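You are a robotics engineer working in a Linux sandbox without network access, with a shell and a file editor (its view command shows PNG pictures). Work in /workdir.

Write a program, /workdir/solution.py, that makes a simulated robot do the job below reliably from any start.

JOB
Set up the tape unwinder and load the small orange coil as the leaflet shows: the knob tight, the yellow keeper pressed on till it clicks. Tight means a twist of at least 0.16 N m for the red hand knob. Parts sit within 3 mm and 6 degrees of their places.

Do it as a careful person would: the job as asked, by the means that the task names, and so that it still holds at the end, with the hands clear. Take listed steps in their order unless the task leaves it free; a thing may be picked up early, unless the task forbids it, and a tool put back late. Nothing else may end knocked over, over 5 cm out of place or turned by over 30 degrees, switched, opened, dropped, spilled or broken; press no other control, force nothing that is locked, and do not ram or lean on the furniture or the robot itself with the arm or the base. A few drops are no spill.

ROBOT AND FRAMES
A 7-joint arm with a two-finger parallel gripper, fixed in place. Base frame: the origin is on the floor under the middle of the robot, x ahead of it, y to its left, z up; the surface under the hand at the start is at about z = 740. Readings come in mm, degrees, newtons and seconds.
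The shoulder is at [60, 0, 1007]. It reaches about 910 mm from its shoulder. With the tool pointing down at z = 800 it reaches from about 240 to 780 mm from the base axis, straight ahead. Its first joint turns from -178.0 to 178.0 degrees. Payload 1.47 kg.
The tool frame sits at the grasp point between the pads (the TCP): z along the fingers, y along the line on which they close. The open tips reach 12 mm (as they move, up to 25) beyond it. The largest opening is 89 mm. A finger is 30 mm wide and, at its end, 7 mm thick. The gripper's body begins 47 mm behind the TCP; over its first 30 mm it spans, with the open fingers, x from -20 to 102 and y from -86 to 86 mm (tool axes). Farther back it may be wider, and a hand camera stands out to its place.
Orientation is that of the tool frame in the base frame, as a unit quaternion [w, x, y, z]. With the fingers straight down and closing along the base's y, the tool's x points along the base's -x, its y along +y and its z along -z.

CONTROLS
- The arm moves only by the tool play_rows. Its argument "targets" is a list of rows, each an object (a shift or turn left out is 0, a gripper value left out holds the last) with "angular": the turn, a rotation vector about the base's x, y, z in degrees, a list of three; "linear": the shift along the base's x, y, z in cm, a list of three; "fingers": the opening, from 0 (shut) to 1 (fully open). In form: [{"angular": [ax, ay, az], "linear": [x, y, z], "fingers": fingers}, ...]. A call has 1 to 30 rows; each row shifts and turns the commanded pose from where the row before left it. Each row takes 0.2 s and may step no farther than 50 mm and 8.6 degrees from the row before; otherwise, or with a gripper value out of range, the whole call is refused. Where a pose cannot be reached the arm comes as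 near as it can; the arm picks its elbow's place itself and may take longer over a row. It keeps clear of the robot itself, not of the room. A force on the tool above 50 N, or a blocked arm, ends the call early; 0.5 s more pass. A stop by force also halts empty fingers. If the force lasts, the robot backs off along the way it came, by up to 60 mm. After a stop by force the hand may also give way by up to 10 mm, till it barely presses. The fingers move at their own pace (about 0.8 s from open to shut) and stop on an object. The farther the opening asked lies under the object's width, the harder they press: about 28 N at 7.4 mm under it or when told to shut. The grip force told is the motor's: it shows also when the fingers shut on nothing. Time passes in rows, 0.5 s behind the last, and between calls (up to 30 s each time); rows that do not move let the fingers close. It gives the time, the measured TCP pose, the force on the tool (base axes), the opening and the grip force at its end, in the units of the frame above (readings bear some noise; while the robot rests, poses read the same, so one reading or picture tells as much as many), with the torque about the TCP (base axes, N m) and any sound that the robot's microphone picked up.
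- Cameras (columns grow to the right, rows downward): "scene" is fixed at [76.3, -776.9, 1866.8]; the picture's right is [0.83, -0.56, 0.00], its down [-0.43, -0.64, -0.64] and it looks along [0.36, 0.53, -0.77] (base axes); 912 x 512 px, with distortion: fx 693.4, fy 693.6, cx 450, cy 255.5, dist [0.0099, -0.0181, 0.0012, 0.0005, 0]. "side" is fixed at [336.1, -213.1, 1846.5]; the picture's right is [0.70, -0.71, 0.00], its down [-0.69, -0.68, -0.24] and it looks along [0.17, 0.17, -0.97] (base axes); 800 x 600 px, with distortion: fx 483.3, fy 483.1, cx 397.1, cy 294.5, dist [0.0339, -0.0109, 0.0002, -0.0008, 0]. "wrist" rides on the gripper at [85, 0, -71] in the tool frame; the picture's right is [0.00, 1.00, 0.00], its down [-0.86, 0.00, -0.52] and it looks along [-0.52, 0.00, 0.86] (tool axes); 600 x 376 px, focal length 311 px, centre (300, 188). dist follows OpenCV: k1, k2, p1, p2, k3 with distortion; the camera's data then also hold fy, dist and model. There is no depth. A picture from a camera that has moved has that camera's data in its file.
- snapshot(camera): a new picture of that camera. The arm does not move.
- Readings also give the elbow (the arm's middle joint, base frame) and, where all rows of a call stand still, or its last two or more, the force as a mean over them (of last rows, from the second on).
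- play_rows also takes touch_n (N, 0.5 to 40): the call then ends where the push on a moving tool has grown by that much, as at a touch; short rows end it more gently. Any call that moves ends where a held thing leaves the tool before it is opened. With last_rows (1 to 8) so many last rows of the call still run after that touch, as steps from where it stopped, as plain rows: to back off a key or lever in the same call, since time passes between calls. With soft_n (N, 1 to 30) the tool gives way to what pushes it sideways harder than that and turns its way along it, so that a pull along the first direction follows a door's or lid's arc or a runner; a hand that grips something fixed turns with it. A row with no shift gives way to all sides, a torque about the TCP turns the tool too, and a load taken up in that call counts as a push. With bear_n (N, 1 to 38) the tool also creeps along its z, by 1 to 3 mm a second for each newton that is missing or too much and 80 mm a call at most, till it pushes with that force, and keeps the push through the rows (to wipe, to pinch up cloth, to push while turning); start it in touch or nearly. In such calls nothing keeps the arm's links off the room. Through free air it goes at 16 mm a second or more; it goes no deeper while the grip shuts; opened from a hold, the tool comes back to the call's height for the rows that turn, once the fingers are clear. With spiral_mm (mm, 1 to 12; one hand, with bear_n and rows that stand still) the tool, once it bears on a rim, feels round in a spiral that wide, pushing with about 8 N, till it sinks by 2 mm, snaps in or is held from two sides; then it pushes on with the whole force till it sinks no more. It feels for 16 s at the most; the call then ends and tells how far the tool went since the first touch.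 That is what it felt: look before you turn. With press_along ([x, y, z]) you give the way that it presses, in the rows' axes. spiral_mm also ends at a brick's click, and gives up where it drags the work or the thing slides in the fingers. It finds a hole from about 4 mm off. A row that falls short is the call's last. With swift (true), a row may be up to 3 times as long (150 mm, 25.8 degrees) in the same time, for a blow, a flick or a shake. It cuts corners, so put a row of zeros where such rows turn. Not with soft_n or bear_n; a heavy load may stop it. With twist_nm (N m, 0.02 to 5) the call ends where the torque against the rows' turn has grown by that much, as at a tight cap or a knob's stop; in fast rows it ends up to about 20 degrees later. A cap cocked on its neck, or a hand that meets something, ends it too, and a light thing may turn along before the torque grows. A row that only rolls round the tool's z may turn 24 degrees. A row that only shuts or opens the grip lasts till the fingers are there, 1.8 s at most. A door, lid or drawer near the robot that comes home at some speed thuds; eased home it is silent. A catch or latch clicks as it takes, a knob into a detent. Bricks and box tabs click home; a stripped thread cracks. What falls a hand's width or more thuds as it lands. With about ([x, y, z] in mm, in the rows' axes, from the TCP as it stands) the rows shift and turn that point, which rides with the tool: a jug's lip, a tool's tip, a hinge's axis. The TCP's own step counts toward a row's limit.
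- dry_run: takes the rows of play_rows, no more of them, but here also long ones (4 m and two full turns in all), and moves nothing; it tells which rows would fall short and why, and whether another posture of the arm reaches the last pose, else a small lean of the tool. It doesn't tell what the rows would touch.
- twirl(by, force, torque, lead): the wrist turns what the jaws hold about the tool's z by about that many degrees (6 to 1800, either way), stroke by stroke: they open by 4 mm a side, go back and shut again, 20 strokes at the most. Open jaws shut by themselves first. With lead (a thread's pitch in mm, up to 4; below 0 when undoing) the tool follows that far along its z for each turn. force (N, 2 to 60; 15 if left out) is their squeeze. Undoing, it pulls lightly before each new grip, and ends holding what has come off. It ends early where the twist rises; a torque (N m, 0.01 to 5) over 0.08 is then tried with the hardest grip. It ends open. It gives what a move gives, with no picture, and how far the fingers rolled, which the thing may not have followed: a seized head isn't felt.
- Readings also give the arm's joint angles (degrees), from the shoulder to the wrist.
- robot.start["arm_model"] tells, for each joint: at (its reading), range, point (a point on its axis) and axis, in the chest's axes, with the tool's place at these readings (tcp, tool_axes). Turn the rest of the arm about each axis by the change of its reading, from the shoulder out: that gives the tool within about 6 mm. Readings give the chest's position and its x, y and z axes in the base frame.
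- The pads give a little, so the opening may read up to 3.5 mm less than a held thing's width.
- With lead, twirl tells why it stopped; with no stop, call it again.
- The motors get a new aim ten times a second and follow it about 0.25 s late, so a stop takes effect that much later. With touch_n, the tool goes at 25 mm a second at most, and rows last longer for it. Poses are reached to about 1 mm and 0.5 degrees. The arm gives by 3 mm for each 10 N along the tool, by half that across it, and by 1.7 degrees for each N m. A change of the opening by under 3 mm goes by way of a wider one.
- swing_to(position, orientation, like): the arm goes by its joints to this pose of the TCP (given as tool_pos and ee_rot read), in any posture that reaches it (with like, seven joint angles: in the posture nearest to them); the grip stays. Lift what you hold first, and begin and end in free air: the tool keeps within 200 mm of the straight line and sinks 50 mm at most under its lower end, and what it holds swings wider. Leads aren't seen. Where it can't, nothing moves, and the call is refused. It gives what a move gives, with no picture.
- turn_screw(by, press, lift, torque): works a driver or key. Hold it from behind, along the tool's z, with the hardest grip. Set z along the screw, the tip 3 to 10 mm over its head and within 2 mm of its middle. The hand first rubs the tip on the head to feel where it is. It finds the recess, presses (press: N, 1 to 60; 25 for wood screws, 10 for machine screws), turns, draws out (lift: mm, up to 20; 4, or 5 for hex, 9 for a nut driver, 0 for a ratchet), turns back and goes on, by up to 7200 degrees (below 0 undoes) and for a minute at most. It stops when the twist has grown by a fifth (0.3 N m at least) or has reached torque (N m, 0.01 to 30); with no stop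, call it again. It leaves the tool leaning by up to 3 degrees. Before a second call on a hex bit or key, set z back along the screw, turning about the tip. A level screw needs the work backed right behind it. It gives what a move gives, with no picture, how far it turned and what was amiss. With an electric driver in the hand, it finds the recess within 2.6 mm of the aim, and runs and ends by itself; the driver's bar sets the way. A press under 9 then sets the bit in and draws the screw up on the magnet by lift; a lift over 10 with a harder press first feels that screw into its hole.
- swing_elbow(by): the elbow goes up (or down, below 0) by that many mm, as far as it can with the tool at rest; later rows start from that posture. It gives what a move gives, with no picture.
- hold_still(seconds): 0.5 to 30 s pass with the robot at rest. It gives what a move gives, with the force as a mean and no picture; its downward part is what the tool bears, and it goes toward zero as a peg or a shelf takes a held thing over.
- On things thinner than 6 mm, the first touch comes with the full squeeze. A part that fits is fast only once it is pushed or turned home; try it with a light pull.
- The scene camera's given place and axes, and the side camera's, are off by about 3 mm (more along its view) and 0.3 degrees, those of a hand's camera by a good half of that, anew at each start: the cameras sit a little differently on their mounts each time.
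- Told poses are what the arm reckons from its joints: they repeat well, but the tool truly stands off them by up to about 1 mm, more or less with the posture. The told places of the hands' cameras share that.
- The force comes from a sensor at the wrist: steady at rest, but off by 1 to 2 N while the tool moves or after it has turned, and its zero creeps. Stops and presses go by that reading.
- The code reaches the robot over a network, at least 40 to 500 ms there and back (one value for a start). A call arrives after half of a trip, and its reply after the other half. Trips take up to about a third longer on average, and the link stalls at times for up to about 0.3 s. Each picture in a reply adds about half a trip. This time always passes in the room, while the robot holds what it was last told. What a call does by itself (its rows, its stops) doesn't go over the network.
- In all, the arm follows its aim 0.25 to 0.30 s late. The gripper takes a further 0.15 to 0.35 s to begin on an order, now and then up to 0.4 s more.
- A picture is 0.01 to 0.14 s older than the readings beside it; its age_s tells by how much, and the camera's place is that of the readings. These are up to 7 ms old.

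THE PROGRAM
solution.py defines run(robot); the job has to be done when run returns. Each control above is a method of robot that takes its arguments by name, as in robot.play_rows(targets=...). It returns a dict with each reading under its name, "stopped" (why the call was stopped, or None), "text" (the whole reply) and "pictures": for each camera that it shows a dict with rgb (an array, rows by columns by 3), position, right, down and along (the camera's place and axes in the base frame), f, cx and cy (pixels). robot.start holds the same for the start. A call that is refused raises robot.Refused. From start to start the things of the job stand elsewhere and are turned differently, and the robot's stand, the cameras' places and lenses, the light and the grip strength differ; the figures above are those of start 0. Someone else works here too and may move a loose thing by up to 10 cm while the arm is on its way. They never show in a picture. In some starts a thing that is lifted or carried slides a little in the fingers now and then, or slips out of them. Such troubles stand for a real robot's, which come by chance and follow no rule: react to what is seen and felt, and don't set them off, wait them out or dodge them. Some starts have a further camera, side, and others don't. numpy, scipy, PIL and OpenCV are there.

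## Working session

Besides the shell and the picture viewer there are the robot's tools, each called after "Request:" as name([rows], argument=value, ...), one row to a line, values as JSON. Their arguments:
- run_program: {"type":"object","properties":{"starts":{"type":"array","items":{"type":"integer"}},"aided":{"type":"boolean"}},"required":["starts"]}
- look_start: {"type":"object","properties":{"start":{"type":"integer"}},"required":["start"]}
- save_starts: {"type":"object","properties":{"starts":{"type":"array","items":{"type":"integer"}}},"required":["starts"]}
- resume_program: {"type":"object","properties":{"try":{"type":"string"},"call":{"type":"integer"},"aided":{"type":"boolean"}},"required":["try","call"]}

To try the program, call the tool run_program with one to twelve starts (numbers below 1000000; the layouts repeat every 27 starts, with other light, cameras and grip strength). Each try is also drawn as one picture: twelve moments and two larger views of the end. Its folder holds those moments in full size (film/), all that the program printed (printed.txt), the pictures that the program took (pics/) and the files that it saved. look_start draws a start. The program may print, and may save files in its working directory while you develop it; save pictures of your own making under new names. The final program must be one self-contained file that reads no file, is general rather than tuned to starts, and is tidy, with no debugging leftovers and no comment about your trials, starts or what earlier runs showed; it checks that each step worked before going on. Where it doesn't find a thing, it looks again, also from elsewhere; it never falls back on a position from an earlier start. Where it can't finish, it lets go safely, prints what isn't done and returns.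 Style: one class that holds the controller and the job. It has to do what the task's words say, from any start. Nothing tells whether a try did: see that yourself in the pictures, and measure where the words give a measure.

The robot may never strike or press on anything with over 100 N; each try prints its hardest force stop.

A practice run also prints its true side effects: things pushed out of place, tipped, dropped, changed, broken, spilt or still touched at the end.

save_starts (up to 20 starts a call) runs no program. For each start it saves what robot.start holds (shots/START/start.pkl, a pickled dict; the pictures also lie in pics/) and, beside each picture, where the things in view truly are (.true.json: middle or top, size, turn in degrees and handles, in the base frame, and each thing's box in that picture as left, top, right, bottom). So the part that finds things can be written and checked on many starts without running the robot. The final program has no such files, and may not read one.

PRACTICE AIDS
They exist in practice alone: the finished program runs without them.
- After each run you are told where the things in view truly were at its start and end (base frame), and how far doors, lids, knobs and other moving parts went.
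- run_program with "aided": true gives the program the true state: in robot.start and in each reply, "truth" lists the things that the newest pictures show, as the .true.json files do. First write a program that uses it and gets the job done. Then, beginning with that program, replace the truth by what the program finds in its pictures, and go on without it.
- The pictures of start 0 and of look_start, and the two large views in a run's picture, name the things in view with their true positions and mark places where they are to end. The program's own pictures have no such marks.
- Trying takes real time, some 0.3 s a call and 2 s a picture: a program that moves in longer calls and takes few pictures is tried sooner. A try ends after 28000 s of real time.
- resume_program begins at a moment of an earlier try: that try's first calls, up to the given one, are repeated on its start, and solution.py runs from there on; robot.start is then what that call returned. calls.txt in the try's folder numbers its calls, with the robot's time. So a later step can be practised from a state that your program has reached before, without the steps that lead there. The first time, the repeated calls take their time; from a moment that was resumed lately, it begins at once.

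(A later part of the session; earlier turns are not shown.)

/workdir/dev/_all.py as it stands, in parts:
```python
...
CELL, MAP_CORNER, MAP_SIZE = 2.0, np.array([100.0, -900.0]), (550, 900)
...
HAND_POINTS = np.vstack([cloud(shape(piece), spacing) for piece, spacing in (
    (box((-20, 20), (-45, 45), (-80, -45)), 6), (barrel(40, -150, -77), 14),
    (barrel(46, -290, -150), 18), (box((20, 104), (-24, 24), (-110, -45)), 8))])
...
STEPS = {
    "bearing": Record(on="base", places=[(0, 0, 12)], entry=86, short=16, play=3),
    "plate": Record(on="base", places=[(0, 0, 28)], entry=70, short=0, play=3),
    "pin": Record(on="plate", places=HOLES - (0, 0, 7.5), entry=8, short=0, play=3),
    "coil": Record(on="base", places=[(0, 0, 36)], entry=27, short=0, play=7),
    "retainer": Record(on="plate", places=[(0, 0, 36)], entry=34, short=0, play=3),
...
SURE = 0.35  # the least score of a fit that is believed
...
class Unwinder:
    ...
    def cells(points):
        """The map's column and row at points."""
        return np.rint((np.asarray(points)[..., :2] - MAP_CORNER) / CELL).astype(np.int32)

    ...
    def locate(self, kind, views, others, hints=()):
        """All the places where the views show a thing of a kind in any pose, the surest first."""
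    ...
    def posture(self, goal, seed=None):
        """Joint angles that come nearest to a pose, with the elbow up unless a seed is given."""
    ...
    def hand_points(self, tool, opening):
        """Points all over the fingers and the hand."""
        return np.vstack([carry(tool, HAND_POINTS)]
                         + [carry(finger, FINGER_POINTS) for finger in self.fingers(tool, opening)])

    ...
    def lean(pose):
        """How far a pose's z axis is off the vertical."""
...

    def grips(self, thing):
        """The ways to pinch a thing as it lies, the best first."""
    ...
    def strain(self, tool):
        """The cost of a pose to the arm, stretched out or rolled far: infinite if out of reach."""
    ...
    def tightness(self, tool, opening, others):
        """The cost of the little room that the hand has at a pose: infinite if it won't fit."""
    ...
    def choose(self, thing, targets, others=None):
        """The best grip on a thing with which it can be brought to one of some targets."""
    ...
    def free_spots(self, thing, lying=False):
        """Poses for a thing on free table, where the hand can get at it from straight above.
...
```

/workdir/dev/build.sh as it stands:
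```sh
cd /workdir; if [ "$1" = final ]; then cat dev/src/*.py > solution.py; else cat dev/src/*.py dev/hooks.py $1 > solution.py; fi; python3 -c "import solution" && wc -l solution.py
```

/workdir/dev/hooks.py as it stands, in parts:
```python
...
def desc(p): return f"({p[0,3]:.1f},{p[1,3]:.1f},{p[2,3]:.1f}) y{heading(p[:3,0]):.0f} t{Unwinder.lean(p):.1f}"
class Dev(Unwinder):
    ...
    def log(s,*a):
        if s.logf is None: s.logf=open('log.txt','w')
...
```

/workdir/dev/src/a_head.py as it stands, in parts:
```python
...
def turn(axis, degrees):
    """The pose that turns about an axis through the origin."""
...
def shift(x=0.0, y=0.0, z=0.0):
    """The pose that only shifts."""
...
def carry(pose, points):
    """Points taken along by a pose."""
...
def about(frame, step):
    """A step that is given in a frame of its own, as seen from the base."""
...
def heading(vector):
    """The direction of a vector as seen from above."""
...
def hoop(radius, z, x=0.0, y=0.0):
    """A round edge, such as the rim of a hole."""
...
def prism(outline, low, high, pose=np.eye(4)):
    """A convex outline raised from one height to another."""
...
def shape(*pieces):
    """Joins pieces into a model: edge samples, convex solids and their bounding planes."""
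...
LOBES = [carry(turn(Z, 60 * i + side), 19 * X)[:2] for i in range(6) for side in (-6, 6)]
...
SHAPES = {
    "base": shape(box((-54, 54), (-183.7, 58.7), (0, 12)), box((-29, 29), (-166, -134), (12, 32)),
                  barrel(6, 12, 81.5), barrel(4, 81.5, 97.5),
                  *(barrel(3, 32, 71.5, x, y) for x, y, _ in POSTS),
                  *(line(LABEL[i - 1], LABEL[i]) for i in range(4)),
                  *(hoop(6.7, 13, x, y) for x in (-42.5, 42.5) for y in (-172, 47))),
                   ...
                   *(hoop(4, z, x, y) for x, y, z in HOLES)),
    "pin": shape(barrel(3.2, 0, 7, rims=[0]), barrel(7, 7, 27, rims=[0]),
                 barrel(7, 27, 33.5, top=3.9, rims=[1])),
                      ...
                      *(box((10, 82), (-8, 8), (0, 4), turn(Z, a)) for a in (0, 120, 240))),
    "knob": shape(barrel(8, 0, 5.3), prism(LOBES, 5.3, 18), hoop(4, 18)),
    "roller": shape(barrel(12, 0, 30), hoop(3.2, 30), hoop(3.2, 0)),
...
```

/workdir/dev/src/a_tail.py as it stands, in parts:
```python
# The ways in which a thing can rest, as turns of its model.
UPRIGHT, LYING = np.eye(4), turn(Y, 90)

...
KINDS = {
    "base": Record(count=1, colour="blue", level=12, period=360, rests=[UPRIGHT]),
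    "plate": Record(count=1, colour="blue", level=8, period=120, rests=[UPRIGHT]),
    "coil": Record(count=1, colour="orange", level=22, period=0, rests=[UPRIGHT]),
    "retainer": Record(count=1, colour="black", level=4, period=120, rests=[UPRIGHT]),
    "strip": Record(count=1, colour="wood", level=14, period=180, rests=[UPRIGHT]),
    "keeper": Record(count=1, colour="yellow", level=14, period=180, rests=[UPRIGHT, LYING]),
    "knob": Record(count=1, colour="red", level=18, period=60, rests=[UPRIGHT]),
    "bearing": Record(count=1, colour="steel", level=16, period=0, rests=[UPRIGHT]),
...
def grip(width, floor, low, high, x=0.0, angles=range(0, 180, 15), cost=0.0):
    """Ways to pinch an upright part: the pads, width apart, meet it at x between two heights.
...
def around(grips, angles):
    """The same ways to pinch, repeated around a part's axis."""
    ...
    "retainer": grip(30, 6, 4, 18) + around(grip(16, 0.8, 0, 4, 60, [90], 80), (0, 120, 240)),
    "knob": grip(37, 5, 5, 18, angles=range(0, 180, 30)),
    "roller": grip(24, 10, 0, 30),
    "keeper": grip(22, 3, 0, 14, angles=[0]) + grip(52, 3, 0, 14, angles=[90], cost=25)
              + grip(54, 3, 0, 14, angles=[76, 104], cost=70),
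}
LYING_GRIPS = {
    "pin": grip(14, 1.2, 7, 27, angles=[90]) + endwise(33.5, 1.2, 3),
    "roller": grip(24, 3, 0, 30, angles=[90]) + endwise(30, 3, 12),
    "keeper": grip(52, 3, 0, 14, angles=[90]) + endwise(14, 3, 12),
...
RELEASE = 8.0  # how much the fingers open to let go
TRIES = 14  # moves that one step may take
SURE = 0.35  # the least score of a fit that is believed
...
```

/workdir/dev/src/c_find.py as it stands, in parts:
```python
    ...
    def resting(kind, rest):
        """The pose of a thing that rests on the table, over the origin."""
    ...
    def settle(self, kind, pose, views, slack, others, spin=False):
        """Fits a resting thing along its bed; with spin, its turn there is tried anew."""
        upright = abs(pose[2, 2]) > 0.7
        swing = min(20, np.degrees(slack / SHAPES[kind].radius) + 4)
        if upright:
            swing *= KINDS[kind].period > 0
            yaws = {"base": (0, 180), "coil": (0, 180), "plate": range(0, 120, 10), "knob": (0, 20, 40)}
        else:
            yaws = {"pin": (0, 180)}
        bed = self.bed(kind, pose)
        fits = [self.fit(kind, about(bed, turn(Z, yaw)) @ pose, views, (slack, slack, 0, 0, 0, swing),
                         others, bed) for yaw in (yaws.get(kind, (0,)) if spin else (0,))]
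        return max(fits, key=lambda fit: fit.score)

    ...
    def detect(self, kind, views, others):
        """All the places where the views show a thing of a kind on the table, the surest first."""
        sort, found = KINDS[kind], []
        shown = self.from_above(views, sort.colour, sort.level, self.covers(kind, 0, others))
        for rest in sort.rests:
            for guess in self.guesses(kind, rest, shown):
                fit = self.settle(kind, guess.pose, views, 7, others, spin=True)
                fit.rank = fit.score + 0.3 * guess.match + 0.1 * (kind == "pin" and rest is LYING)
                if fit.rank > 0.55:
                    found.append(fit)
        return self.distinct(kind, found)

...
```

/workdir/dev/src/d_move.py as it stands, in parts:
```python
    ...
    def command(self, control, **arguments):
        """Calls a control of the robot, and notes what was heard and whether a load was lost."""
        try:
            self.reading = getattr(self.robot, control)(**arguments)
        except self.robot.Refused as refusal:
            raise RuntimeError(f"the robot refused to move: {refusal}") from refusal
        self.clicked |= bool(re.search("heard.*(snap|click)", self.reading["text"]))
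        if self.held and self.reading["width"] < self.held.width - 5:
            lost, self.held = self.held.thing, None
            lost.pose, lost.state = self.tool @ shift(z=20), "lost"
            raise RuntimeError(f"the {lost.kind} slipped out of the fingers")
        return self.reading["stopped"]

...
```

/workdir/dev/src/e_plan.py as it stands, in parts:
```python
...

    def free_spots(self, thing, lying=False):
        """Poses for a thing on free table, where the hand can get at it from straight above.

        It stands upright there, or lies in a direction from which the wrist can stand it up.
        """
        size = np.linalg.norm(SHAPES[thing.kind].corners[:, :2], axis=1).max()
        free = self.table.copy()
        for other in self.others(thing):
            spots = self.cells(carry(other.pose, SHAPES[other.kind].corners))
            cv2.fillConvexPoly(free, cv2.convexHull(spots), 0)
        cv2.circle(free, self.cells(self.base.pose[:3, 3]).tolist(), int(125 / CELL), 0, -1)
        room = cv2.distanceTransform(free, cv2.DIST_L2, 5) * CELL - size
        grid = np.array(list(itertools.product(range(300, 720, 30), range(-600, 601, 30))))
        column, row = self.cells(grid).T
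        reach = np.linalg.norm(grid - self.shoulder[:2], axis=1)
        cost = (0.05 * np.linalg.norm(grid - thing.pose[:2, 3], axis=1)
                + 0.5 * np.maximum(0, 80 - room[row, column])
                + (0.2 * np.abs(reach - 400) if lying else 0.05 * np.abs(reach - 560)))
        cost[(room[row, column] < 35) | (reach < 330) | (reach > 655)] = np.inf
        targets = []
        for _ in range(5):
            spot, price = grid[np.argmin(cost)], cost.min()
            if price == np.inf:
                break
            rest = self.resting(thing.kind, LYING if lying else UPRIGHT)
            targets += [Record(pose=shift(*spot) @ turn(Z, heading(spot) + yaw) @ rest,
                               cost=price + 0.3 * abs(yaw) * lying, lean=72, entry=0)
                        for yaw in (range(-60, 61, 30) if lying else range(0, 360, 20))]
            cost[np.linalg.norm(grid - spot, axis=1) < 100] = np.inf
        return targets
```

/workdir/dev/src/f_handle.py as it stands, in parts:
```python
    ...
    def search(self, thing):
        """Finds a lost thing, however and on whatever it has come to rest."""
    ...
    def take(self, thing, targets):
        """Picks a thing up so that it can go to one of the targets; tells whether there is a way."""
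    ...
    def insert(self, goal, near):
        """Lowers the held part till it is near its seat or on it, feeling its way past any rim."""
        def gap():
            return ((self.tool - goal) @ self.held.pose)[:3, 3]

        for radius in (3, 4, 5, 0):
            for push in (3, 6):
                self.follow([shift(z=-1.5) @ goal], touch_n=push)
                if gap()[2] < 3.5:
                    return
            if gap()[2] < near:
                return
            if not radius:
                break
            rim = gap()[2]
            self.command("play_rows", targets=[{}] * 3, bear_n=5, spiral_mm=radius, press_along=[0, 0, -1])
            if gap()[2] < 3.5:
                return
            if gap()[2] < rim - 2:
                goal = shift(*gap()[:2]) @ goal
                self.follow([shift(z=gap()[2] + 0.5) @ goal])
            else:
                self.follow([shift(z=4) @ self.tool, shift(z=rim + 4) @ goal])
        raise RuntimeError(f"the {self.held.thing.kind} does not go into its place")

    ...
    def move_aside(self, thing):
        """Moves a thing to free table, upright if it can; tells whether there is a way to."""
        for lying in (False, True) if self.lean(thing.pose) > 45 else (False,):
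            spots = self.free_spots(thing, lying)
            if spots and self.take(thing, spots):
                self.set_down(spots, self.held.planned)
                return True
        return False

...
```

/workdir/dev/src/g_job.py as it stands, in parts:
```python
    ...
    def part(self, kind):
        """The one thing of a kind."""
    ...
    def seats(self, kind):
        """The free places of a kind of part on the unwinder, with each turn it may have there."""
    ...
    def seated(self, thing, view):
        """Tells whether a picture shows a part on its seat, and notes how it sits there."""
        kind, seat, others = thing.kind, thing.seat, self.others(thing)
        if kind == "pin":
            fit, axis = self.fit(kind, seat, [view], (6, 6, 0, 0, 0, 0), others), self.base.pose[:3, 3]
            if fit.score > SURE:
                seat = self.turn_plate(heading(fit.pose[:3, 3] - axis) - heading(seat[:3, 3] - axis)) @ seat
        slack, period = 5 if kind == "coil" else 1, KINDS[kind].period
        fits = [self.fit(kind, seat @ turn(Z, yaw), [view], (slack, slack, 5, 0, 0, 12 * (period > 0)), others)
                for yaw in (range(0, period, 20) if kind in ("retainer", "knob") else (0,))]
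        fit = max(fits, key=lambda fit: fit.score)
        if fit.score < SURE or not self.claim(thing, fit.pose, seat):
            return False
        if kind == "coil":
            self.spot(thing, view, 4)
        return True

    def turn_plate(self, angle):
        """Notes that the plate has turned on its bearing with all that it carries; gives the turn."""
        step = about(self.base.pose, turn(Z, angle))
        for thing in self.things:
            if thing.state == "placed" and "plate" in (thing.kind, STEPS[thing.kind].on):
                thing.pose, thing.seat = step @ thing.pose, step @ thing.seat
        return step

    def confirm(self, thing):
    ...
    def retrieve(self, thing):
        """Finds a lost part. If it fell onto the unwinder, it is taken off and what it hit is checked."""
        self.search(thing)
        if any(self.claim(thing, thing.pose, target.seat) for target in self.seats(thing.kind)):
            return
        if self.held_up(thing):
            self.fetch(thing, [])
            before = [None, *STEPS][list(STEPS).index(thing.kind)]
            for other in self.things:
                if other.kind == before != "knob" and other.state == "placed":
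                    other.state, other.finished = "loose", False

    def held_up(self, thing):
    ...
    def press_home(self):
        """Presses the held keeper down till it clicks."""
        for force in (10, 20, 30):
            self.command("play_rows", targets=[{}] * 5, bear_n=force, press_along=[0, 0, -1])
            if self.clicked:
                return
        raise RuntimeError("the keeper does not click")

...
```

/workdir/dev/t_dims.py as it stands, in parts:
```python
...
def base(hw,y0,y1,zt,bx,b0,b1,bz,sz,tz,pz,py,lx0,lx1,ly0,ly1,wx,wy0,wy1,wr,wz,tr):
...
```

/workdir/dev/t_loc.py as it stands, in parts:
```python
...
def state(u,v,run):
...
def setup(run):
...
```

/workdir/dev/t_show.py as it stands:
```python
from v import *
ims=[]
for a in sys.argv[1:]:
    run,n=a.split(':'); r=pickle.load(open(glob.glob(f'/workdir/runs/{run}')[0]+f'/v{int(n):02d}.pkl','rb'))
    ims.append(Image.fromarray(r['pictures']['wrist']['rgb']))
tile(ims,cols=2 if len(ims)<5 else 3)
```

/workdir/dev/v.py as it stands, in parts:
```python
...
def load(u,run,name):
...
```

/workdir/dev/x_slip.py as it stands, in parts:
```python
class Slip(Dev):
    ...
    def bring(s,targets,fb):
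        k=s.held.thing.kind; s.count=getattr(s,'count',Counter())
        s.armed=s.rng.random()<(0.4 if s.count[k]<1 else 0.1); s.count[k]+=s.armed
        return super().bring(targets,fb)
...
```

```bash
cd /workdir/dev; sed -n 18,135p src/a_head.py
```

```text
from scipy.spatial.transform import Rotation

TABLE = 740.0
X, Y, Z = np.eye(3)


def turn(axis, degrees):
    """The pose that turns about an axis through the origin."""
    pose = np.eye(4)
    pose[:3, :3] = cv2.Rodrigues(np.radians(degrees) * np.asarray(axis, float))[0]
    return pose


def shift(x=0.0, y=0.0, z=0.0):
    """The pose that only shifts."""
    pose = np.eye(4)
    pose[:3, 3] = x, y, z
    return pose


def twist(step):
    """The pose of a small step: three shifts, then a rotation vector in degrees."""
    return shift(*step[:3]) @ turn(step[3:], 1.0)


def carry(pose, points):
    """Points taken along by a pose."""
    return np.asarray(points, float) @ pose[:3, :3].T + pose[:3, 3]


def about(frame, step):
    """A step that is given in a frame of its own, as seen from the base."""
    return frame @ step @ np.linalg.inv(frame)


def heading(vector):
    """The direction of a vector as seen from above."""
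    return float(np.degrees(np.arctan2(vector[1], vector[0])))


def ring_of(radius, z, count, x=0.0, y=0.0):
    """Evenly spaced points on a level circle."""
    angle = np.arange(count) * 2 * np.pi / count
    return np.c_[x + radius * np.cos(angle), y + radius * np.sin(angle), np.full(count, z)]


def line(start, end):
    """A straight edge, as samples of place and direction."""
    start, end = np.array(start, float), np.array(end, float)
    length = np.linalg.norm(end - start)
    count = int(np.clip(length / 2.5, 2, 24))
    points = start + np.outer((np.arange(count) + 0.5) / count, end - start)
    return Record(edges=[np.c_[points, np.tile((end - start) / length, (count, 1))]])


def hoop(radius, z, x=0.0, y=0.0):
    """A round edge, such as the rim of a hole."""
    count = int(np.clip(radius * 2.5, 14, 72))
    ahead = np.cross(Z, ring_of(1.0, 0.0, count))
    return Record(edges=[np.c_[ring_of(radius, z, count, x, y), ahead]])


def barrel(radius, low, high, x=0.0, y=0.0, top=None, rims=(0, 1)):
    """An upright cylinder, or a cone up to the radius top; rims tells which ends show an edge."""
    top = top or radius
    return Record(edges=[hoop((radius, top)[i], (low, high)[i], x, y).edges[0] for i in rims],
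                  solids=[np.r_[ring_of(radius, low, 20, x, y), ring_of(top, high, 20, x, y)]],
                  barrels=[(x, y, low, high, radius, top)])


def winding(inner, outer, height):
    """A wound ring. Its two radii are tables by the angle, since both ends of the tape make a step."""
    circle, edges = ring_of(1.0, 0.0, 72), []
    for table, z in itertools.product((inner, outer), (0, height)):
        radii = np.interp(np.arange(72) * 5, list(table), list(table.values()), period=360)
        edges.append(np.c_[circle * radii[:, None] + z * Z, np.cross(Z, circle)])
    bounds = max(inner.values()), min(outer.values())
    corners = np.stack([ring_of(r, z, 24) for r in bounds for z in (0, height)], 1)
    return Record(edges=edges, solids=[np.r_[corners[i - 1], corners[i]] for i in range(24)])


def prism(outline, low, high, pose=np.eye(4)):
    """A convex outline raised from one height to another."""
    foot, top = (carry(pose, [(x, y, z) for x, y in outline]) for z in (low, high))
    ends = [(rim[i - 1], rim[i]) for rim in (foot, top) for i in range(len(outline))]
    return Record(edges=[line(a, b).edges[0] for a, b in ends + list(zip(foot, top))],
                  solids=[np.r_[foot, top]])


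def box(xs, ys, zs, pose=np.eye(4)):
    """A block between the given bounds."""
    return prism([(xs[0], ys[0]), (xs[1], ys[0]), (xs[1], ys[1]), (xs[0], ys[1])], *zs, pose)


def shape(*pieces):
    """Joins pieces into a model: edge samples, convex solids and their bounding planes."""
    edges, solids, barrels = ([item for piece in pieces for item in getattr(piece, name, [])]
                              for name in ("edges", "solids", "barrels"))
    corners = np.vstack(solids)
    middle = (corners.min(0) + corners.max(0)) / 2
    return Record(edges=np.vstack(edges), solids=solids, barrels=barrels, corners=corners,
                  planes=[np.unique(ConvexHull(s).equations.round(5), axis=0) for s in solids],
                  middle=middle, radius=np.linalg.norm(corners - middle, axis=1).max())


def cloud(model, spacing):
    """Points all over a model's surface, for testing what it would touch."""
    low, high = model.corners.min(0), model.corners.max(0)
    ticks = [np.linspace(a, b, int((b - a) / spacing) + 2) for a, b in zip(low, high)]
    grid = np.stack(np.meshgrid(*ticks, indexing="ij"), -1)
    inside = np.any([(grid @ p[:, :3].T + p[:, 3]).max(-1) < 0.01 for p in model.planes], axis=0)
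    return np.r_[grid[inside & ~ndimage.binary_erosion(inside)], model.edges[:, :3], model.corners]


HOLES = ring_of(47.0, 8.0, 3)
POSTS = np.array([(12.5, -150.0, 32.0), (-12.5, -150.0, 32.0)])
LOBES = [carry(turn(Z, 60 * i + side), 19 * X)[:2] for i in range(6) for side in (-6, 6)]
LABEL = [(-50, -143, 12), (-36, -143, 12), (-36, -107, 12), (-50, -107, 12)]
```

```bash
cd /workdir/dev; python3 - <<'E'
def sub(p,a,b):
    s=open(p).read(); assert s.count(a)==1,(p,a,s.count(a)); open(p,'w').write(s.replace(a,b))
sub('src/a_head.py','corners = np.vstack(solids)\n','corners = np.vstack(solids or edges)[:, :3]\n')
sub('src/a_head.py','''    "pin": shape(''','''    "hole": shape(hoop(4, 7.5)),
    "pin": shape(''')
g='src/g_job.py'
sub(g,'''        kind, seat, others = thing.kind, thing.seat, self.others(thing)
        if kind == "pin":
            fit, axis = self.fit(kind, seat, [view], (6, 6, 0, 0, 0, 0), others), self.base.pose[:3, 3]
            if fit.score > SURE:
                seat = self.turn_plate(heading(fit.pose[:3, 3] - axis) - heading(seat[:3, 3] - axis)) @ seat
''','''        if thing.kind in ("plate", "pin"):
            self.read_plate(view)
        kind, seat, others = thing.kind, thing.seat, self.others(thing)
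''')
sub(g,'''    def turn_plate(self, angle):
        """Notes that the plate has turned on its bearing with all that it carries; gives the turn."""
        step = about(self.base.pose, turn(Z, angle))
        for thing in self.things:
            if thing.state == "placed" and "plate" in (thing.kind, STEPS[thing.kind].on):
                thing.pose, thing.seat = step @ thing.pose, step @ thing.seat
        return step
''','''    def read_plate(self, view):
        """Measures how far the plate has turned on its bearing, by its holes or the pins in them."""
        plate, best, angle = self.part("plate"), 0.0, 0.0
        others = [thing for thing in self.others(plate) if thing.kind != "pin"]
        for guess in sorted(range(-60, 60, 4), key=abs):
            turns, score = [], -0.1 * (abs(guess) > 4)
            for place in STEPS["pin"].places:
                pose = plate.seat @ turn(Z, guess) @ shift(*place)
                fit = max((self.fit(mark, pose, [view], (2, 2, 0, 0, 0, 0), others) for mark in ("hole", "pin")),
                          key=lambda fit: fit.score)
                if fit.score > SURE:
                    seen = heading(carry(np.linalg.inv(plate.seat), fit.pose[:3, 3]))
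                    turns.append((seen - heading(place) + 180) % 360 - 180)
                    score += fit.score
            if score > best:
                best, angle = score, np.mean(turns)
        self.turn_plate(angle)
        plate.finished &= abs(angle) < 2.5

    def turn_plate(self, angle):
        """Notes that the plate has turned on its bearing, with all that it carries."""
        step = about(self.base.pose, turn(Z, angle))
        for thing in self.things:
            if thing.kind in ("plate", "pin", "coil", "retainer") and thing.seat is not None:
                thing.pose, thing.seat = step @ thing.pose, step @ thing.seat
''')
sub(g,'''            before = [None, *STEPS][list(STEPS).index(thing.kind)]
            for other in self.things:
                if other.kind == before != "knob" and other.state == "placed":
                    other.state, other.finished = "loose", False
''','''            self.distrust(thing.kind)

    def distrust(self, kind):
        """Has the parts checked again that a part of a kind goes on, or stands beside."""
        before = [None, *STEPS][list(STEPS).index(kind)]
        for thing in self.things:
            if thing.kind in (before, kind) and thing.kind != "knob" and thing.state == "placed":
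                thing.state, thing.finished = "loose", False
''')
sub('src/f_handle.py','''        raise RuntimeError(f"the {self.held.thing.kind} does not go into its place")''','''        self.distrust(self.held.thing.kind)
        raise RuntimeError(f"the {self.held.thing.kind} does not go into its place")''')
sub(g,'''        """Presses the held keeper down till it clicks."""
''','''        """Presses the held keeper down till it clicks.

        It looks the same either way up but takes only one way, so without a click it counts as
        upside down from then on, and gets turned over.
        """
''')
sub(g,'''        raise RuntimeError("the keeper does not click")''','''        over = about(shift(*SHAPES["keeper"].middle), turn(Y, 180))
        self.held.pose, self.held.origin.pose = self.held.pose @ over, self.held.origin.pose @ over
        self.distrust("keeper")
        raise RuntimeError("the keeper does not click")''')
sub('src/f_handle.py','if self.lean(thing.pose) > 45 else (False,):','if thing.pose[2, 2] < 0.7 else (False,):')
E
cat > t_plate.py <<'E'
"""read_plate on the confirm views of plate and pins"""
from t_loc import *
for run in sys.argv[1:]:
    u=setup(run); L=open(f'/workdir/runs/{run}/log.txt').read().split('\n'); out=[]; seen=set()
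    for i,l in enumerate(L):
        if re.search(r'fit (plate \(1, 1, 5|pin \(6, 6)',l):
            n=[int(re.search(r'look (\d+)',x)[1]) for x in L[:i] if ' look ' in x][-1]
            if n in seen: continue
            seen.add(n); v=load(u,run,f'v{n:02d}'); state(u,v,run); v=load(u,run,f'v{n:02d}'); p=u.part('plate')
            tr=[t['yaw'] for t in v.truth if t['name']=='coil plate']; res=[]
            for off in (0,17):
                state(u,v,run); p=u.part('plate'); u.turn_plate(off); t0=time.time(); u.read_plate(v); res.append((heading(p.seat[:3,0])+60)%120-60)
            out.append(f"{res[0]:.1f},{res[1]:.1f}"+(f"/{(tr[0]+150)%120-60:.0f}" if tr else ''))
    print(run[4:],' '.join(out),f'{time.time()-t0:.1f}s',flush=True)
E
python3 t_plate.py 021_start50 021_start25 021_start54 020_start40 020_start43 020_start47 021_start19 021_start49 019_start18 019_start24
```

```text
start50 9.1,9.2 8.8,8.8 8.7,8.9 0.6s
start25 0.2,0.2/0 0.8,0.7/0 0.3,0.3/0 0.5,0.5/0 0.6s
start54 0.1,0.2/0 0.5,0.5/0 0.8,0.8/1 0.6,0.4/1 0.6s
start40 0.1,0.2/0 0.0,0.0/0 0.2,0.2/0 0.5,0.5/0 0.6s
start43 0.3,0.3/0 0.7,0.8/0 0.4,0.5/0 1.0,0.9/1 0.6s
start47 0.2,0.3/0 0.2,0.2/0 -0.3,-0.4/0 -0.2,-0.2/0 0.6s
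start19 0.2,0.2/0 0.2,0.3/0 -0.1,-0.1/0 -1.5,-1.5/-1 0.6s
start49 0.0,0.1/0 0.6,0.5/0 0.4,0.5/0 0.3,0.3/0 0.5s
start18 0.2,0.2/0 0.3,0.4/0 -0.8,-0.8/-1 -0.7,-0.7/-1 -1.0,-0.9/-1 0.5s
start24 -0.1,-0.1/0 -1.0,-1.0/0 -0.3,-0.3/0 -0.2,-0.2/0 0.6s
```

```bash
cd /workdir/dev; grep -B3 "LOCATE pin" ../runs/021_start50/log.txt | grep " look" | cut -c1-60; python3 t_show.py 021_start50:40 021_start50:44
```

```text
[189 360s] look 40 (554.1,-208.8,988.8) y-21 t20.2
[192 365s] look 41 (604.0,-74.5,989.3) y-7 t20.0
[198 381s] look 43 (544.9,-229.1,921.8) y-23 t19.9
[201 385s] look 44 (578.9,-147.3,921.5) y-14 t20.1
```

View /workdir/dev/z.png

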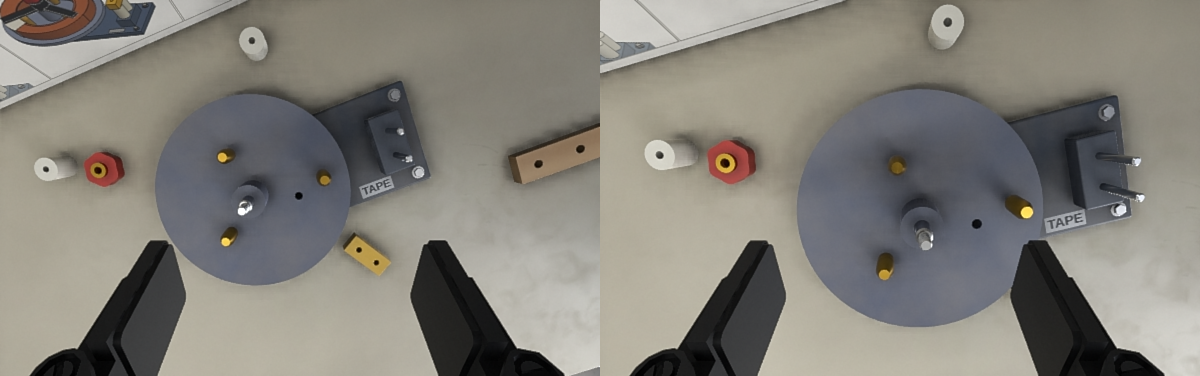

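```bash
cd /workdir/dev; python3 - <<'E'
def sub(p,a,b):
    s=open(p).read(); assert s.count(a)==1,(p,a,s.count(a)); open(p,'w').write(s.replace(a,b))
sub('src/a_head.py','for side in (-6, 6)]','for side in (24, 36)]')
sub('src/a_head.py','prism(LOBES, 5.3, 18), hoop(4, 18)),','prism(LOBES, 5.3, 18), hoop(4, 18), hoop(4, 0)),')
t='src/a_tail.py'
sub(t,'UPRIGHT, LYING = np.eye(4), turn(Y, 90)','UPRIGHT, LYING, UPTURNED = np.eye(4), turn(Y, 90), turn(Y, 180)')
sub(t,'level=18, period=60, rests=[UPRIGHT])','level=18, period=60, rests=[UPRIGHT, LYING, UPTURNED])')
sub(t,'''    "knob": grip(37, 5, 5, 18, angles=range(0, 180, 30)),''','''    "knob": grip(37, 5, 5, 18, angles=range(0, 180, 30)) + grip(37, 1.2, 5, 18, 0, (30, 90, 150), 60),''')
sub(t,'''    "roller": grip(24, 3, 0, 30, angles=[90])''','''    "knob": grip(37, 3, 5, 18, angles=[90]),
    "roller": grip(24, 3, 0, 30, angles=[90])''')
c='src/c_find.py'
sub(c,'yaws = {"pin": (0, 180)}','yaws = {"pin": (0, 180), "knob": (0, 180)}')
sub(c,'''                fit.rank = fit.score + 0.3 * guess.match + 0.1 * (kind == "pin" and rest is LYING)
''','''                odds = 0 if rest is UPRIGHT else 0.1 if kind == "pin" else -0.1
                fit.rank = fit.score + 0.3 * guess.match + odds
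''')
sub('src/d_move.py','''            lost, self.held = self.held.thing, None
            lost.pose, lost.state = self.tool @ shift(z=20), "lost"
''','''            lost = self.held.thing
            lost.pose, lost.state, self.held = self.tool @ self.held.pose, "lost", None
''')
sub('src/g_job.py','''over = about(shift(*SHAPES["keeper"].middle), turn(Y, 180))''','''over = about(shift(*SHAPES["keeper"].middle), UPTURNED)''')
E
cat > t_flip.py <<'E'
from t_loc import *
u=setup('020_start40'); v=load(u,'020_start40','v55'); state(u,v,'020')
for kind in ('keeper','knob'):
    th=u.part(kind)
    for x,y,yaw in ((420,-250,0),(420,-250,70),(650,-350,130),(760,200,20),(330,100,45),(600,330,100)):
        th.pose=shift(x,y)@turn(Z,yaw)@u.resting(kind,UPTURNED); th.state='loose'; th.seat=None; out=[]
        for step in range(6):
            if u.choose(th,u.seats(kind)): out.append('SEAT'); break
            for lying in (False,True) if th.pose[2,2]<0.7 else (False,):
                spots=u.free_spots(th,lying); p=u.choose(th,spots)
                if p: break
            if not p: out.append('STUCK'); break
            t0=th.pose@np.linalg.inv(p.hold); th.pose=p.placing.pose; t1=th.pose@np.linalg.inv(p.hold)
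            out.append(f"[w{p.width} {u.lean(t0):.0f}>{u.lean(t1):.0f} z{th.pose[2,2]:.0f} ({th.pose[0,3]:.0f},{th.pose[1,3]:.0f}) c{p.cost:.0f}]")
        print(kind,x,y,yaw,*out,flush=True)
E
python3 t_flip.py
```

```text
keeper 420 -250 0 STUCK
keeper 420 -250 70 STUCK
keeper 650 -350 130 STUCK
keeper 760 200 20 STUCK
keeper 330 100 45 STUCK
keeper 600 330 100 STUCK
knob 420 -250 0 STUCK
knob 420 -250 70 STUCK
knob 650 -350 130 STUCK
knob 760 200 20 STUCK
knob 330 100 45 STUCK
knob 600 330 100 STUCK
```

```bash
cd /workdir/dev; cat > t_x.py <<'E'
from t_loc import *
u=setup('020_start40'); v=load(u,'020_start40','v55'); state(u,v,'020')
for kind in ('keeper','knob'):
    th=u.part(kind); th.pose=shift(420,-250)@turn(Z,0)@u.resting(kind,UPTURNED); th.state='loose'; th.seat=None
    spots=u.free_spots(th,True); print(kind,len(spots),desc(spots[0].pose)); n=0
    for o in u.grips(th):
        hold=np.linalg.inv(o.tool)@th.pose; back=np.linalg.inv(hold)
        for s in spots[:5]:
            T=s.pose@back
            if u.lean(T)<72 and T[2,2]<0 and u.strain(T)<np.inf and n<8:
                p=u.hand_points(T,o.width+8); n+=1
                print('  ',o.width,round(u.lean(o.tool)),round(u.lean(T)),'pick',u.tightness(o.tool,o.width+14,u.others(th)),'body',p[:len(HAND_POINTS),2].min().round(1)-740,'fingers',p[len(HAND_POINTS):,2].min().round(1)-740,u.tightness(T,o.width+8,u.others(th)))
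E
python3 t_x.py
```

```text
keeper 25 (331.5,-293.3,750.9) yaw -102.3 tilt 90.0
   52 20 70 pick 0 body 3.8999999999999773 fingers -6.399999999999977 inf
   52 20 70 pick 0 body 3.8999999999999773 fingers -6.399999999999977 inf
   52 20 70 pick 0 body 3.8999999999999773 fingers -6.399999999999977 inf
   52 20 70 pick 0 body 3.8999999999999773 fingers -6.399999999999977 inf
   52 20 70 pick 0 body 3.8999999999999773 fingers -6.399999999999977 inf
   52 30 60 pick 0 body 20.899999999999977 fingers -6.600000000000023 inf
   52 30 60 pick 0 body 20.899999999999977 fingers -6.600000000000023 inf
   52 30 60 pick 0 body 20.899999999999977 fingers -6.600000000000023 inf
knob 25 (302.7,-321.4,757.4) yaw -107.7 tilt 90.0
   37 56 66 pick inf body -8.0 fingers -16.299999999999955 inf
   37 56 66 pick inf body -8.0 fingers -16.299999999999955 inf
   37 56 66 pick inf body -8.0 fingers -16.299999999999955 inf
   37 51 67 pick inf body -13.200000000000045 fingers -17.0 inf
   37 51 67 pick inf body -13.200000000000045 fingers -17.0 inf
   37 51 67 pick inf body -13.200000000000045 fingers -17.0 inf
   37 56 44 pick inf body -2.5 fingers -11.399999999999977 inf
   37 56 44 pick inf body -2.5 fingers -11.399999999999977 inf
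```

```bash
cd /workdir/dev; sed -i 's/and n<8:/and n<6 and u.lean(o.tool)<35 and s is spots[2]:/; s/for kind in (.keeper.,.knob.)/for kind in ("knob",)/' t_x.py; python3 t_x.py
```

```text
knob 25 (361.1,-261.1,757.4) yaw -96.9 tilt 90.0
   37 20 70 pick 0 body 11.0 fingers -0.10000000000002274 inf
   37 30 60 pick 0 body 28.299999999999955 fingers -0.5 inf
```

```bash
cd /workdir/dev; python3 - <<'E'
def sub(p,a,b):
    s=open(p).read(); assert s.count(a)==1,(p,a,s.count(a)); open(p,'w').write(s.replace(a,b))
t='src/a_tail.py'
sub(t,''' + grip(37, 1.2, 5, 18, 0, (30, 90, 150), 60),''','''
            + around(grip(37, 1.2, 5, 18, x=4, angles=[90], cost=60), range(0, 360, 60)),''')
sub(t,'''              + grip(54, 3, 0, 14, angles=[76, 104], cost=70),''','''              + grip(54, 3, 0, 14, angles=[76, 104], cost=70)
              + around(grip(52, 2, 0, 14, x=10, angles=[90], cost=90), (0, 180)),''')
sub('src/e_plan.py','''            rest = self.resting(thing.kind, LYING if lying else UPRIGHT)
            targets += [Record(pose=shift(*spot) @ turn(Z, heading(spot) + yaw) @ rest,
                               cost=price + 0.3 * abs(yaw) * lying, lean=72, entry=0)
                        for yaw in (range(-60, 61, 30) if lying else range(0, 360, 20))]
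''','''            targets += [Record(pose=shift(*spot) @ turn(Z, heading(spot) + yaw) @ rest @ turn(Z, spin),
                               cost=price + 0.3 * abs(yaw) * lying, lean=72, entry=0)
                        for yaw, spin in turns]
''')
sub('src/e_plan.py','''        targets = []
        for _ in range(5):''','''        rest, targets = self.resting(thing.kind, LYING if lying else UPRIGHT), []
        turns = [(yaw, 0) for yaw in range(0, 360, 20)]
        if lying:
            turns = list(itertools.product(range(-60, 61, 30), range(0, 360, KINDS[thing.kind].period or 360)))
        for _ in range(5):''')
E
time python3 t_flip.py
```

```text
keeper 420 -250 0 STUCK
keeper 420 -250 70 STUCK
keeper 650 -350 130 STUCK
keeper 760 200 20 STUCK
keeper 330 100 45 STUCK
keeper 600 330 100 [w52 30>60 z0 (474,296) c184] [w52 20>70 z1 (540,390) c70] SEAT
knob 420 -250 0 STUCK
knob 420 -250 70 STUCK
knob 650 -350 130 [w37 56>34 z0 (352,-274) c174] [w37 20>70 z1 (600,-270) c52] SEAT
knob 760 200 20 [w37 30>60 z0 (502,266) c165] [w37 20>70 z1 (630,270) c42] SEAT
knob 330 100 45 STUCK
knob 600 330 100 [w37 30>60 z0 (502,266) c151] [w37 20>70 z1 (630,270) c42] SEAT
real	1m1.301s
user	1m0.398s
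sys	0m0.069s
```

```bash
cd /workdir/dev; cat > t_x.py <<'E'
from t_loc import *
u=setup('020_start40'); v=load(u,'020_start40','v55'); state(u,v,'020')
for kind in ('keeper',):
    th=u.part(kind); th.pose=shift(420,-250)@turn(Z,0)@u.resting(kind,UPTURNED); th.state='loose'; th.seat=None
    spots=u.free_spots(th,True); print(kind,len(spots),[s.pose[:2,3].round().tolist() for s in spots[::10]]); n=0
    for o in u.grips(th):
        hold=np.linalg.inv(o.tool)@th.pose; back=np.linalg.inv(hold)
        for s in spots[4:6]+spots[14:16]+spots[44:46]:
            T=s.pose@back
            if u.lean(T)<72 and T[2,2]<0 and u.lean(o.tool)<35 and o.cost>90:
                p=u.hand_points(T,o.width+8); a=u.posture(T)
                if p[:,2].min()>740.3: print('  ',o.width,round(u.lean(o.tool)),round(u.lean(T)),T[:3,3].round(),'pick',u.tightness(o.tool,o.width+14,u.others(th)),'strain',round(u.strain(T),0),u.tightness(T,o.width+8,u.others(th)),a.reached,a.joints.round(),np.linspace(a.places[3],a.places[5],8)[:,2].min().round())
E
python3 t_x.py
```

```text
keeper 50 [[331.0, -293.0], [389.0, -143.0], [384.0, 214.0], [323.0, 302.0], [333.0, -414.0]]
   52 20 70 [ 314. -286.  765.] pick 0 strain 2.0 inf False [-62.  63.   0. 168. -21. -75. -17.] 819.0
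   52 20 70 [ 370. -142.  765.] pick 0 strain 1.0 inf False [-46.  72.   0. 170. -30. -75. -31.] 818.0
   52 20 70 [ 317. -403.  765.] pick 0 strain 1.0 inf False [-63.  56.   0. 147. -11. -75.  -4.] 781.0
   52 30 60 [ 314. -285.  767.] pick 0 strain 1.0 inf False [-57.  50.   0. 166. -12. -75.  -9.] 833.0
   52 30 60 [ 369. -142.  767.] pick 0 strain 1.0 inf False [-32.  56.   0. 170. -10. -75.  -9.] 833.0
   52 30 60 [ 316. -403.  767.] pick 0 strain 1.0 inf False [-63.  45.   0. 150. -10. -75.  -3.] 825.0
   52 20 70 [ 314. -286.  765.] pick 0 strain 2.0 inf False [-62.  63.   0. 168. -21. -75. -17.] 819.0
   52 20 70 [ 370. -142.  765.] pick 0 strain 1.0 inf False [-46.  72.   0. 170. -30. -75. -31.] 818.0
   52 20 70 [ 317. -403.  765.] pick 0 strain 1.0 inf False [-63.  56.   0. 147. -11. -75.  -4.] 781.0
   52 30 60 [ 314. -285.  767.] pick 0 strain 1.0 inf False [-57.  50.   0. 166. -12. -75.  -9.] 833.0
   52 30 60 [ 369. -142.  767.] pick 0 strain 1.0 inf False [-32.  56.   0. 170. -10. -75.  -9.] 833.0
   52 30 60 [ 316. -403.  767.] pick 0 strain 1.0 inf False [-63.  45.   0. 150. -10. -75.  -3.] 825.0
```

```bash
cd /workdir/dev; python3 - <<'E'
def sub(p,a,b):
    s=open(p).read(); assert s.count(a)==1,(p,a,s.count(a)); open(p,'w').write(s.replace(a,b))
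sub('src/e_plan.py','''                + (0.2 * np.abs(reach - 400) if lying else 0.05 * np.abs(reach - 560)))''','''                + (0.2 * np.abs(reach - 400) if close else 0.05 * np.abs(reach - 560)))''')
sub('src/e_plan.py','''        reach = np.linalg.norm(grid - self.shoulder[:2], axis=1)
''','''        reach = np.linalg.norm(grid - self.shoulder[:2], axis=1)
        close = lying and self.lean(thing.pose) > 45
''')
E
time python3 t_flip.py
```

```text
keeper 420 -250 0 [w52 30>60 z0 (386,-445) c160] [w52 20>70 z1 (390,-450) c72] SEAT
keeper 420 -250 70 [w52 30>60 z0 (386,-445) c178] [w52 20>70 z1 (390,-450) c72] SEAT
keeper 650 -350 130 STUCK
keeper 760 200 20 STUCK
keeper 330 100 45 [w52 30>60 z0 (534,267) c162] [w52 20>70 z1 (600,360) c71] SEAT
keeper 600 330 100 [w52 30>60 z0 (594,327) c158] [w52 0>0 z0 (384,236) c13] [w52 20>70 z1 (510,330) c79] SEAT
knob 420 -250 0 [w37 30>60 z0 (384,-443) c128] [w37 20>70 z1 (390,-450) c41] SEAT
knob 420 -250 70 [w37 30>60 z0 (384,-443) c128] [w37 20>70 z1 (390,-450) c41] SEAT
knob 650 -350 130 [w37 30>60 z0 (592,-326) c129] [w37 0>0 z0 (353,-265) c13] [w37 20>70 z1 (600,-270) c47] SEAT
knob 760 200 20 [w37 30>60 z0 (652,237) c136] [w37 0>0 z0 (382,235) c15] [w37 20>70 z1 (630,270) c48] SEAT
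knob 330 100 45 [w37 30>60 z0 (414,414) c133] [w37 20>70 z1 (420,540) c41] SEAT
knob 600 330 100 [w37 30>60 z0 (622,296) c127] [w37 0>0 z0 (382,235) c14] [w37 20>70 z1 (630,270) c48] SEAT
real	1m18.506s
user	1m15.695s
sys	0m0.120s
```

```bash
cd /workdir/dev; python3 - <<'E'
s=open('src/e_plan.py').read(); i=s.index('    def free_spots(')
s=s[:i]+'''    def free_spots(self, thing, rest=UPRIGHT):
        """Poses for a thing on free table, where the hand can get at it from straight above.

        Unless it is to stand upright, it points in a direction in which the wrist can tip it up.
        """
        free = self.table.copy()
        for other in self.others(thing):
            spots = self.cells(carry(other.pose, SHAPES[other.kind].corners))
            cv2.fillConvexPoly(free, cv2.convexHull(spots), 0)
        cv2.circle(free, self.cells(self.base.pose[:3, 3]).tolist(), int(125 / CELL), 0, -1)
        grid = np.array(list(itertools.product(range(300, 720, 30), range(-600, 601, 30))))
        column, row = self.cells(grid).T
        size = np.linalg.norm(SHAPES[thing.kind].corners[:, :2], axis=1).max()
        room = cv2.distanceTransform(free, cv2.DIST_L2, 5)[row, column] * CELL - size
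        reach = np.linalg.norm(grid - self.shoulder[:2], axis=1)
        tipped = rest is not UPRIGHT
        close = tipped and abs(rest[2, 2] - thing.pose[2, 2]) < 0.7
        cost = (0.05 * np.linalg.norm(grid - thing.pose[:2, 3], axis=1) + 0.5 * np.maximum(0, 80 - room)
                + (0.2 * np.abs(reach - 400) if close else 0.05 * np.abs(reach - 560)))
        cost[(room < 35) | (reach < 330) | (reach > 655)] = np.inf
        yaws, spins = range(0, 360, 20), [0]
        if tipped:
            yaws, spins = range(-60, 61, 30), range(0, 360, KINDS[thing.kind].period or 360)
        resting, targets = self.resting(thing.kind, rest), []
        for _ in range(5):
            spot, price = grid[np.argmin(cost)], cost.min()
            if price == np.inf:
                break
            targets += [Record(pose=shift(*spot) @ turn(Z, heading(spot) + yaw) @ resting @ turn(Z, spin),
                               cost=price + 0.3 * abs(yaw) * tipped, lean=72, entry=0)
                        for yaw, spin in itertools.product(yaws, spins)]
            cost[np.linalg.norm(grid - spot, axis=1) < 100] = np.inf
        return targets
'''
open('src/e_plan.py','w').write(s)
def sub(p,a,b):
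    s=open(p).read(); assert s.count(a)==1,(p,a,s.count(a)); open(p,'w').write(s.replace(a,b))
sub('src/f_handle.py','''        """Moves a thing to free table, upright if it can; tells whether there is a way to."""
        for lying in (False, True) if thing.pose[2, 2] < 0.7 else (False,):
            spots = self.free_spots(thing, lying)
            if spots and self.take(thing, spots):
''','''        """Moves a thing to free table, as upright as it can; tells whether there is a way to."""
        for rest in (UPRIGHT, LYING, UPTURNED):
            spots = self.free_spots(thing, rest)
            if rest[2, 2] > thing.pose[2, 2] - 0.5 and spots and self.take(thing, spots):
''')
sub('t_flip.py','''            for lying in (False,True) if th.pose[2,2]<0.7 else (False,):
                spots=u.free_spots(th,lying); p=u.choose(th,spots)
''','''            for rest in (UPRIGHT,LYING,UPTURNED):
                if rest[2,2]<th.pose[2,2]-.5: continue
                spots=u.free_spots(th,rest); p=u.choose(th,spots)
''')
E
time python3 t_flip.py | head -6
cat > t_x.py <<'E'
from t_loc import *
run='021_start50'; u=setup(run)
for ns in ((39,40,41),(42,43,44)):
    vs=[load(u,run,f'v{n:02d}') for n in ns]; state(u,vs[0],run); vs=[load(u,run,f'v{n:02d}') for n in ns]
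    print([(desc(f.pose),round(f.rank,2)) for f in u.locate('knob',vs,u.others(u.part('knob')))[:2]])
E
python3 t_x.py; python3 t_loc.py '017_start*' knob keeper
```

```text
keeper 420 -250 0 [w52 30>60 z0 (386,-445) c160] [w52 20>70 z1 (390,-450) c72] SEAT
keeper 420 -250 70 [w52 30>60 z0 (386,-445) c178] [w52 20>70 z1 (390,-450) c72] SEAT
keeper 650 -350 130 [w22 0>0 z-1 (330,-300) c47] [w52 30>60 z0 (386,-445) c156] [w52 20>70 z1 (390,-450) c72] SEAT
keeper 760 200 20 [w52 10>10 z-1 (390,240) c78] [w52 30>60 z0 (504,326) c155] [w52 20>70 z1 (600,270) c71] SEAT
keeper 330 100 45 [w52 30>60 z0 (534,267) c162] [w52 20>70 z1 (600,360) c71] SEAT
keeper 600 330 100 [w52 30>60 z0 (594,327) c158] [w52 0>0 z0 (384,236) c13] [w52 20>70 z1 (510,330) c79] SEAT
[('(641.1,-11.0,758.0) yaw -166.8 tilt 180.0', np.float64(0.9)), ('(484.1,-634.1,779.4) yaw -20.3 tilt 90.0', np.float64(0.39))]
[('(640.8,-11.1,758.0) yaw -166.1 tilt 180.0', np.float64(0.96)), ('(646.9,-47.3,757.4) yaw -3.9 tilt 90.0', np.float64(0.27))]
15 knob v45 z785 t0: | OK  [0, 1, 0] t0 0.87 2nd 0.27 9s | OK  [0, 1, 0] t0 0.93 2nd 0.22 12s
15 keeper v69 z747 t180: | OK  [0, 2, 0] t0 1.04 2nd 0.33 8s | OK  [0, 2, 0] t0 1.03 2nd 0.42 9s
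17 knob v45 z750 t8: | OK  [-1, 0, 0] t8 0.84 2nd 0.17 10s | OK  [-1, 0, 0] t7 0.93 2nd 0.15 10s
17 keeper v70 z747 t0: | OK  [0, 0, 0] t0 0.50 2nd 0.38 8s | OK  [0, 0, 0] t0 0.53 2nd 0.26 9s
18 knob v33 z749 t0: | OK  [0, 1, 0] t0 0.97 2nd 0.28 10s | OK  [0, 1, 0] t0 0.99 2nd 0.24 10s
18 keeper v49 z747 t0: | OK  [-1, 1, 0] t0 1.02 2nd 0.47 8s | OK  [-1, 1, 0] t0 1.03 2nd 0.24 10s
19 knob v61 z785 t0: | OK  [1, 3, 0] t0 0.80 2nd 0.23 9s | OK  [1, 3, 0] t0 0.85 2nd 0.24 9s
19 keeper v85 z751 t90: | OK  [2, 3, 0] t90 0.89 2nd 0.52 8s | OK  [3, 2, -1] t90 0.92 2nd 0.35 8s
20 knob v53 z785 t0: | OK  [0, -1, 0] t0 0.94 2nd 0.09 8s | OK  [0, -1, 0] t0 1.00 2nd 0.12 11s
20 keeper v77 z747 t180: | OK  [0, 0, 0] t0 1.07 2nd 0.30 8s | OK  [0, 0, 0] t0 1.15 7s
23 knob v49 z785 t0: | OK  [0, 0, 0] t0 0.96 2nd 0.12 7s | OK  [0, 0, 0] t0 1.00 2nd 0.25 9s
23 keeper v73 z759 t0: | OK  [0, -1, 0] t0 0.98 2nd 0.39 7s | OK  [0, 0, 0] t0 1.05 2nd 0.22 7sTraceback (most recent call last):
  File "/workdir/dev/t_flip.py", line 16, in <module>
    print(kind,x,y,yaw,*out,flush=True)
    ~~~~~^^^^^^^^^^^^^^^^^^^^^^^^^^^^^^
BrokenPipeError: [Errno 32] Broken pipe
Exception ignored on flushing sys.stdout:
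BrokenPipeError: [Errno 32] Broken pipe

real	0m59.628s
user	0m55.743s
sys	0m0.179s
```

```bash
cd /workdir; sed -i 's/^TRIES = 14/TRIES = 20/' dev/src/a_tail.py; sed 's/(0.4 if s.count\[k\]<1 else 0.1)/((1 if k in ("knob","keeper") else 0.25) if s.count[k]<1 else 0.05)/' dev/x_slip.py > dev/x_slip2.py; sh dev/build.sh dev/x_slip2.py; cp -r dev/src dev/src_021
```

```text
1590 solution.py
```

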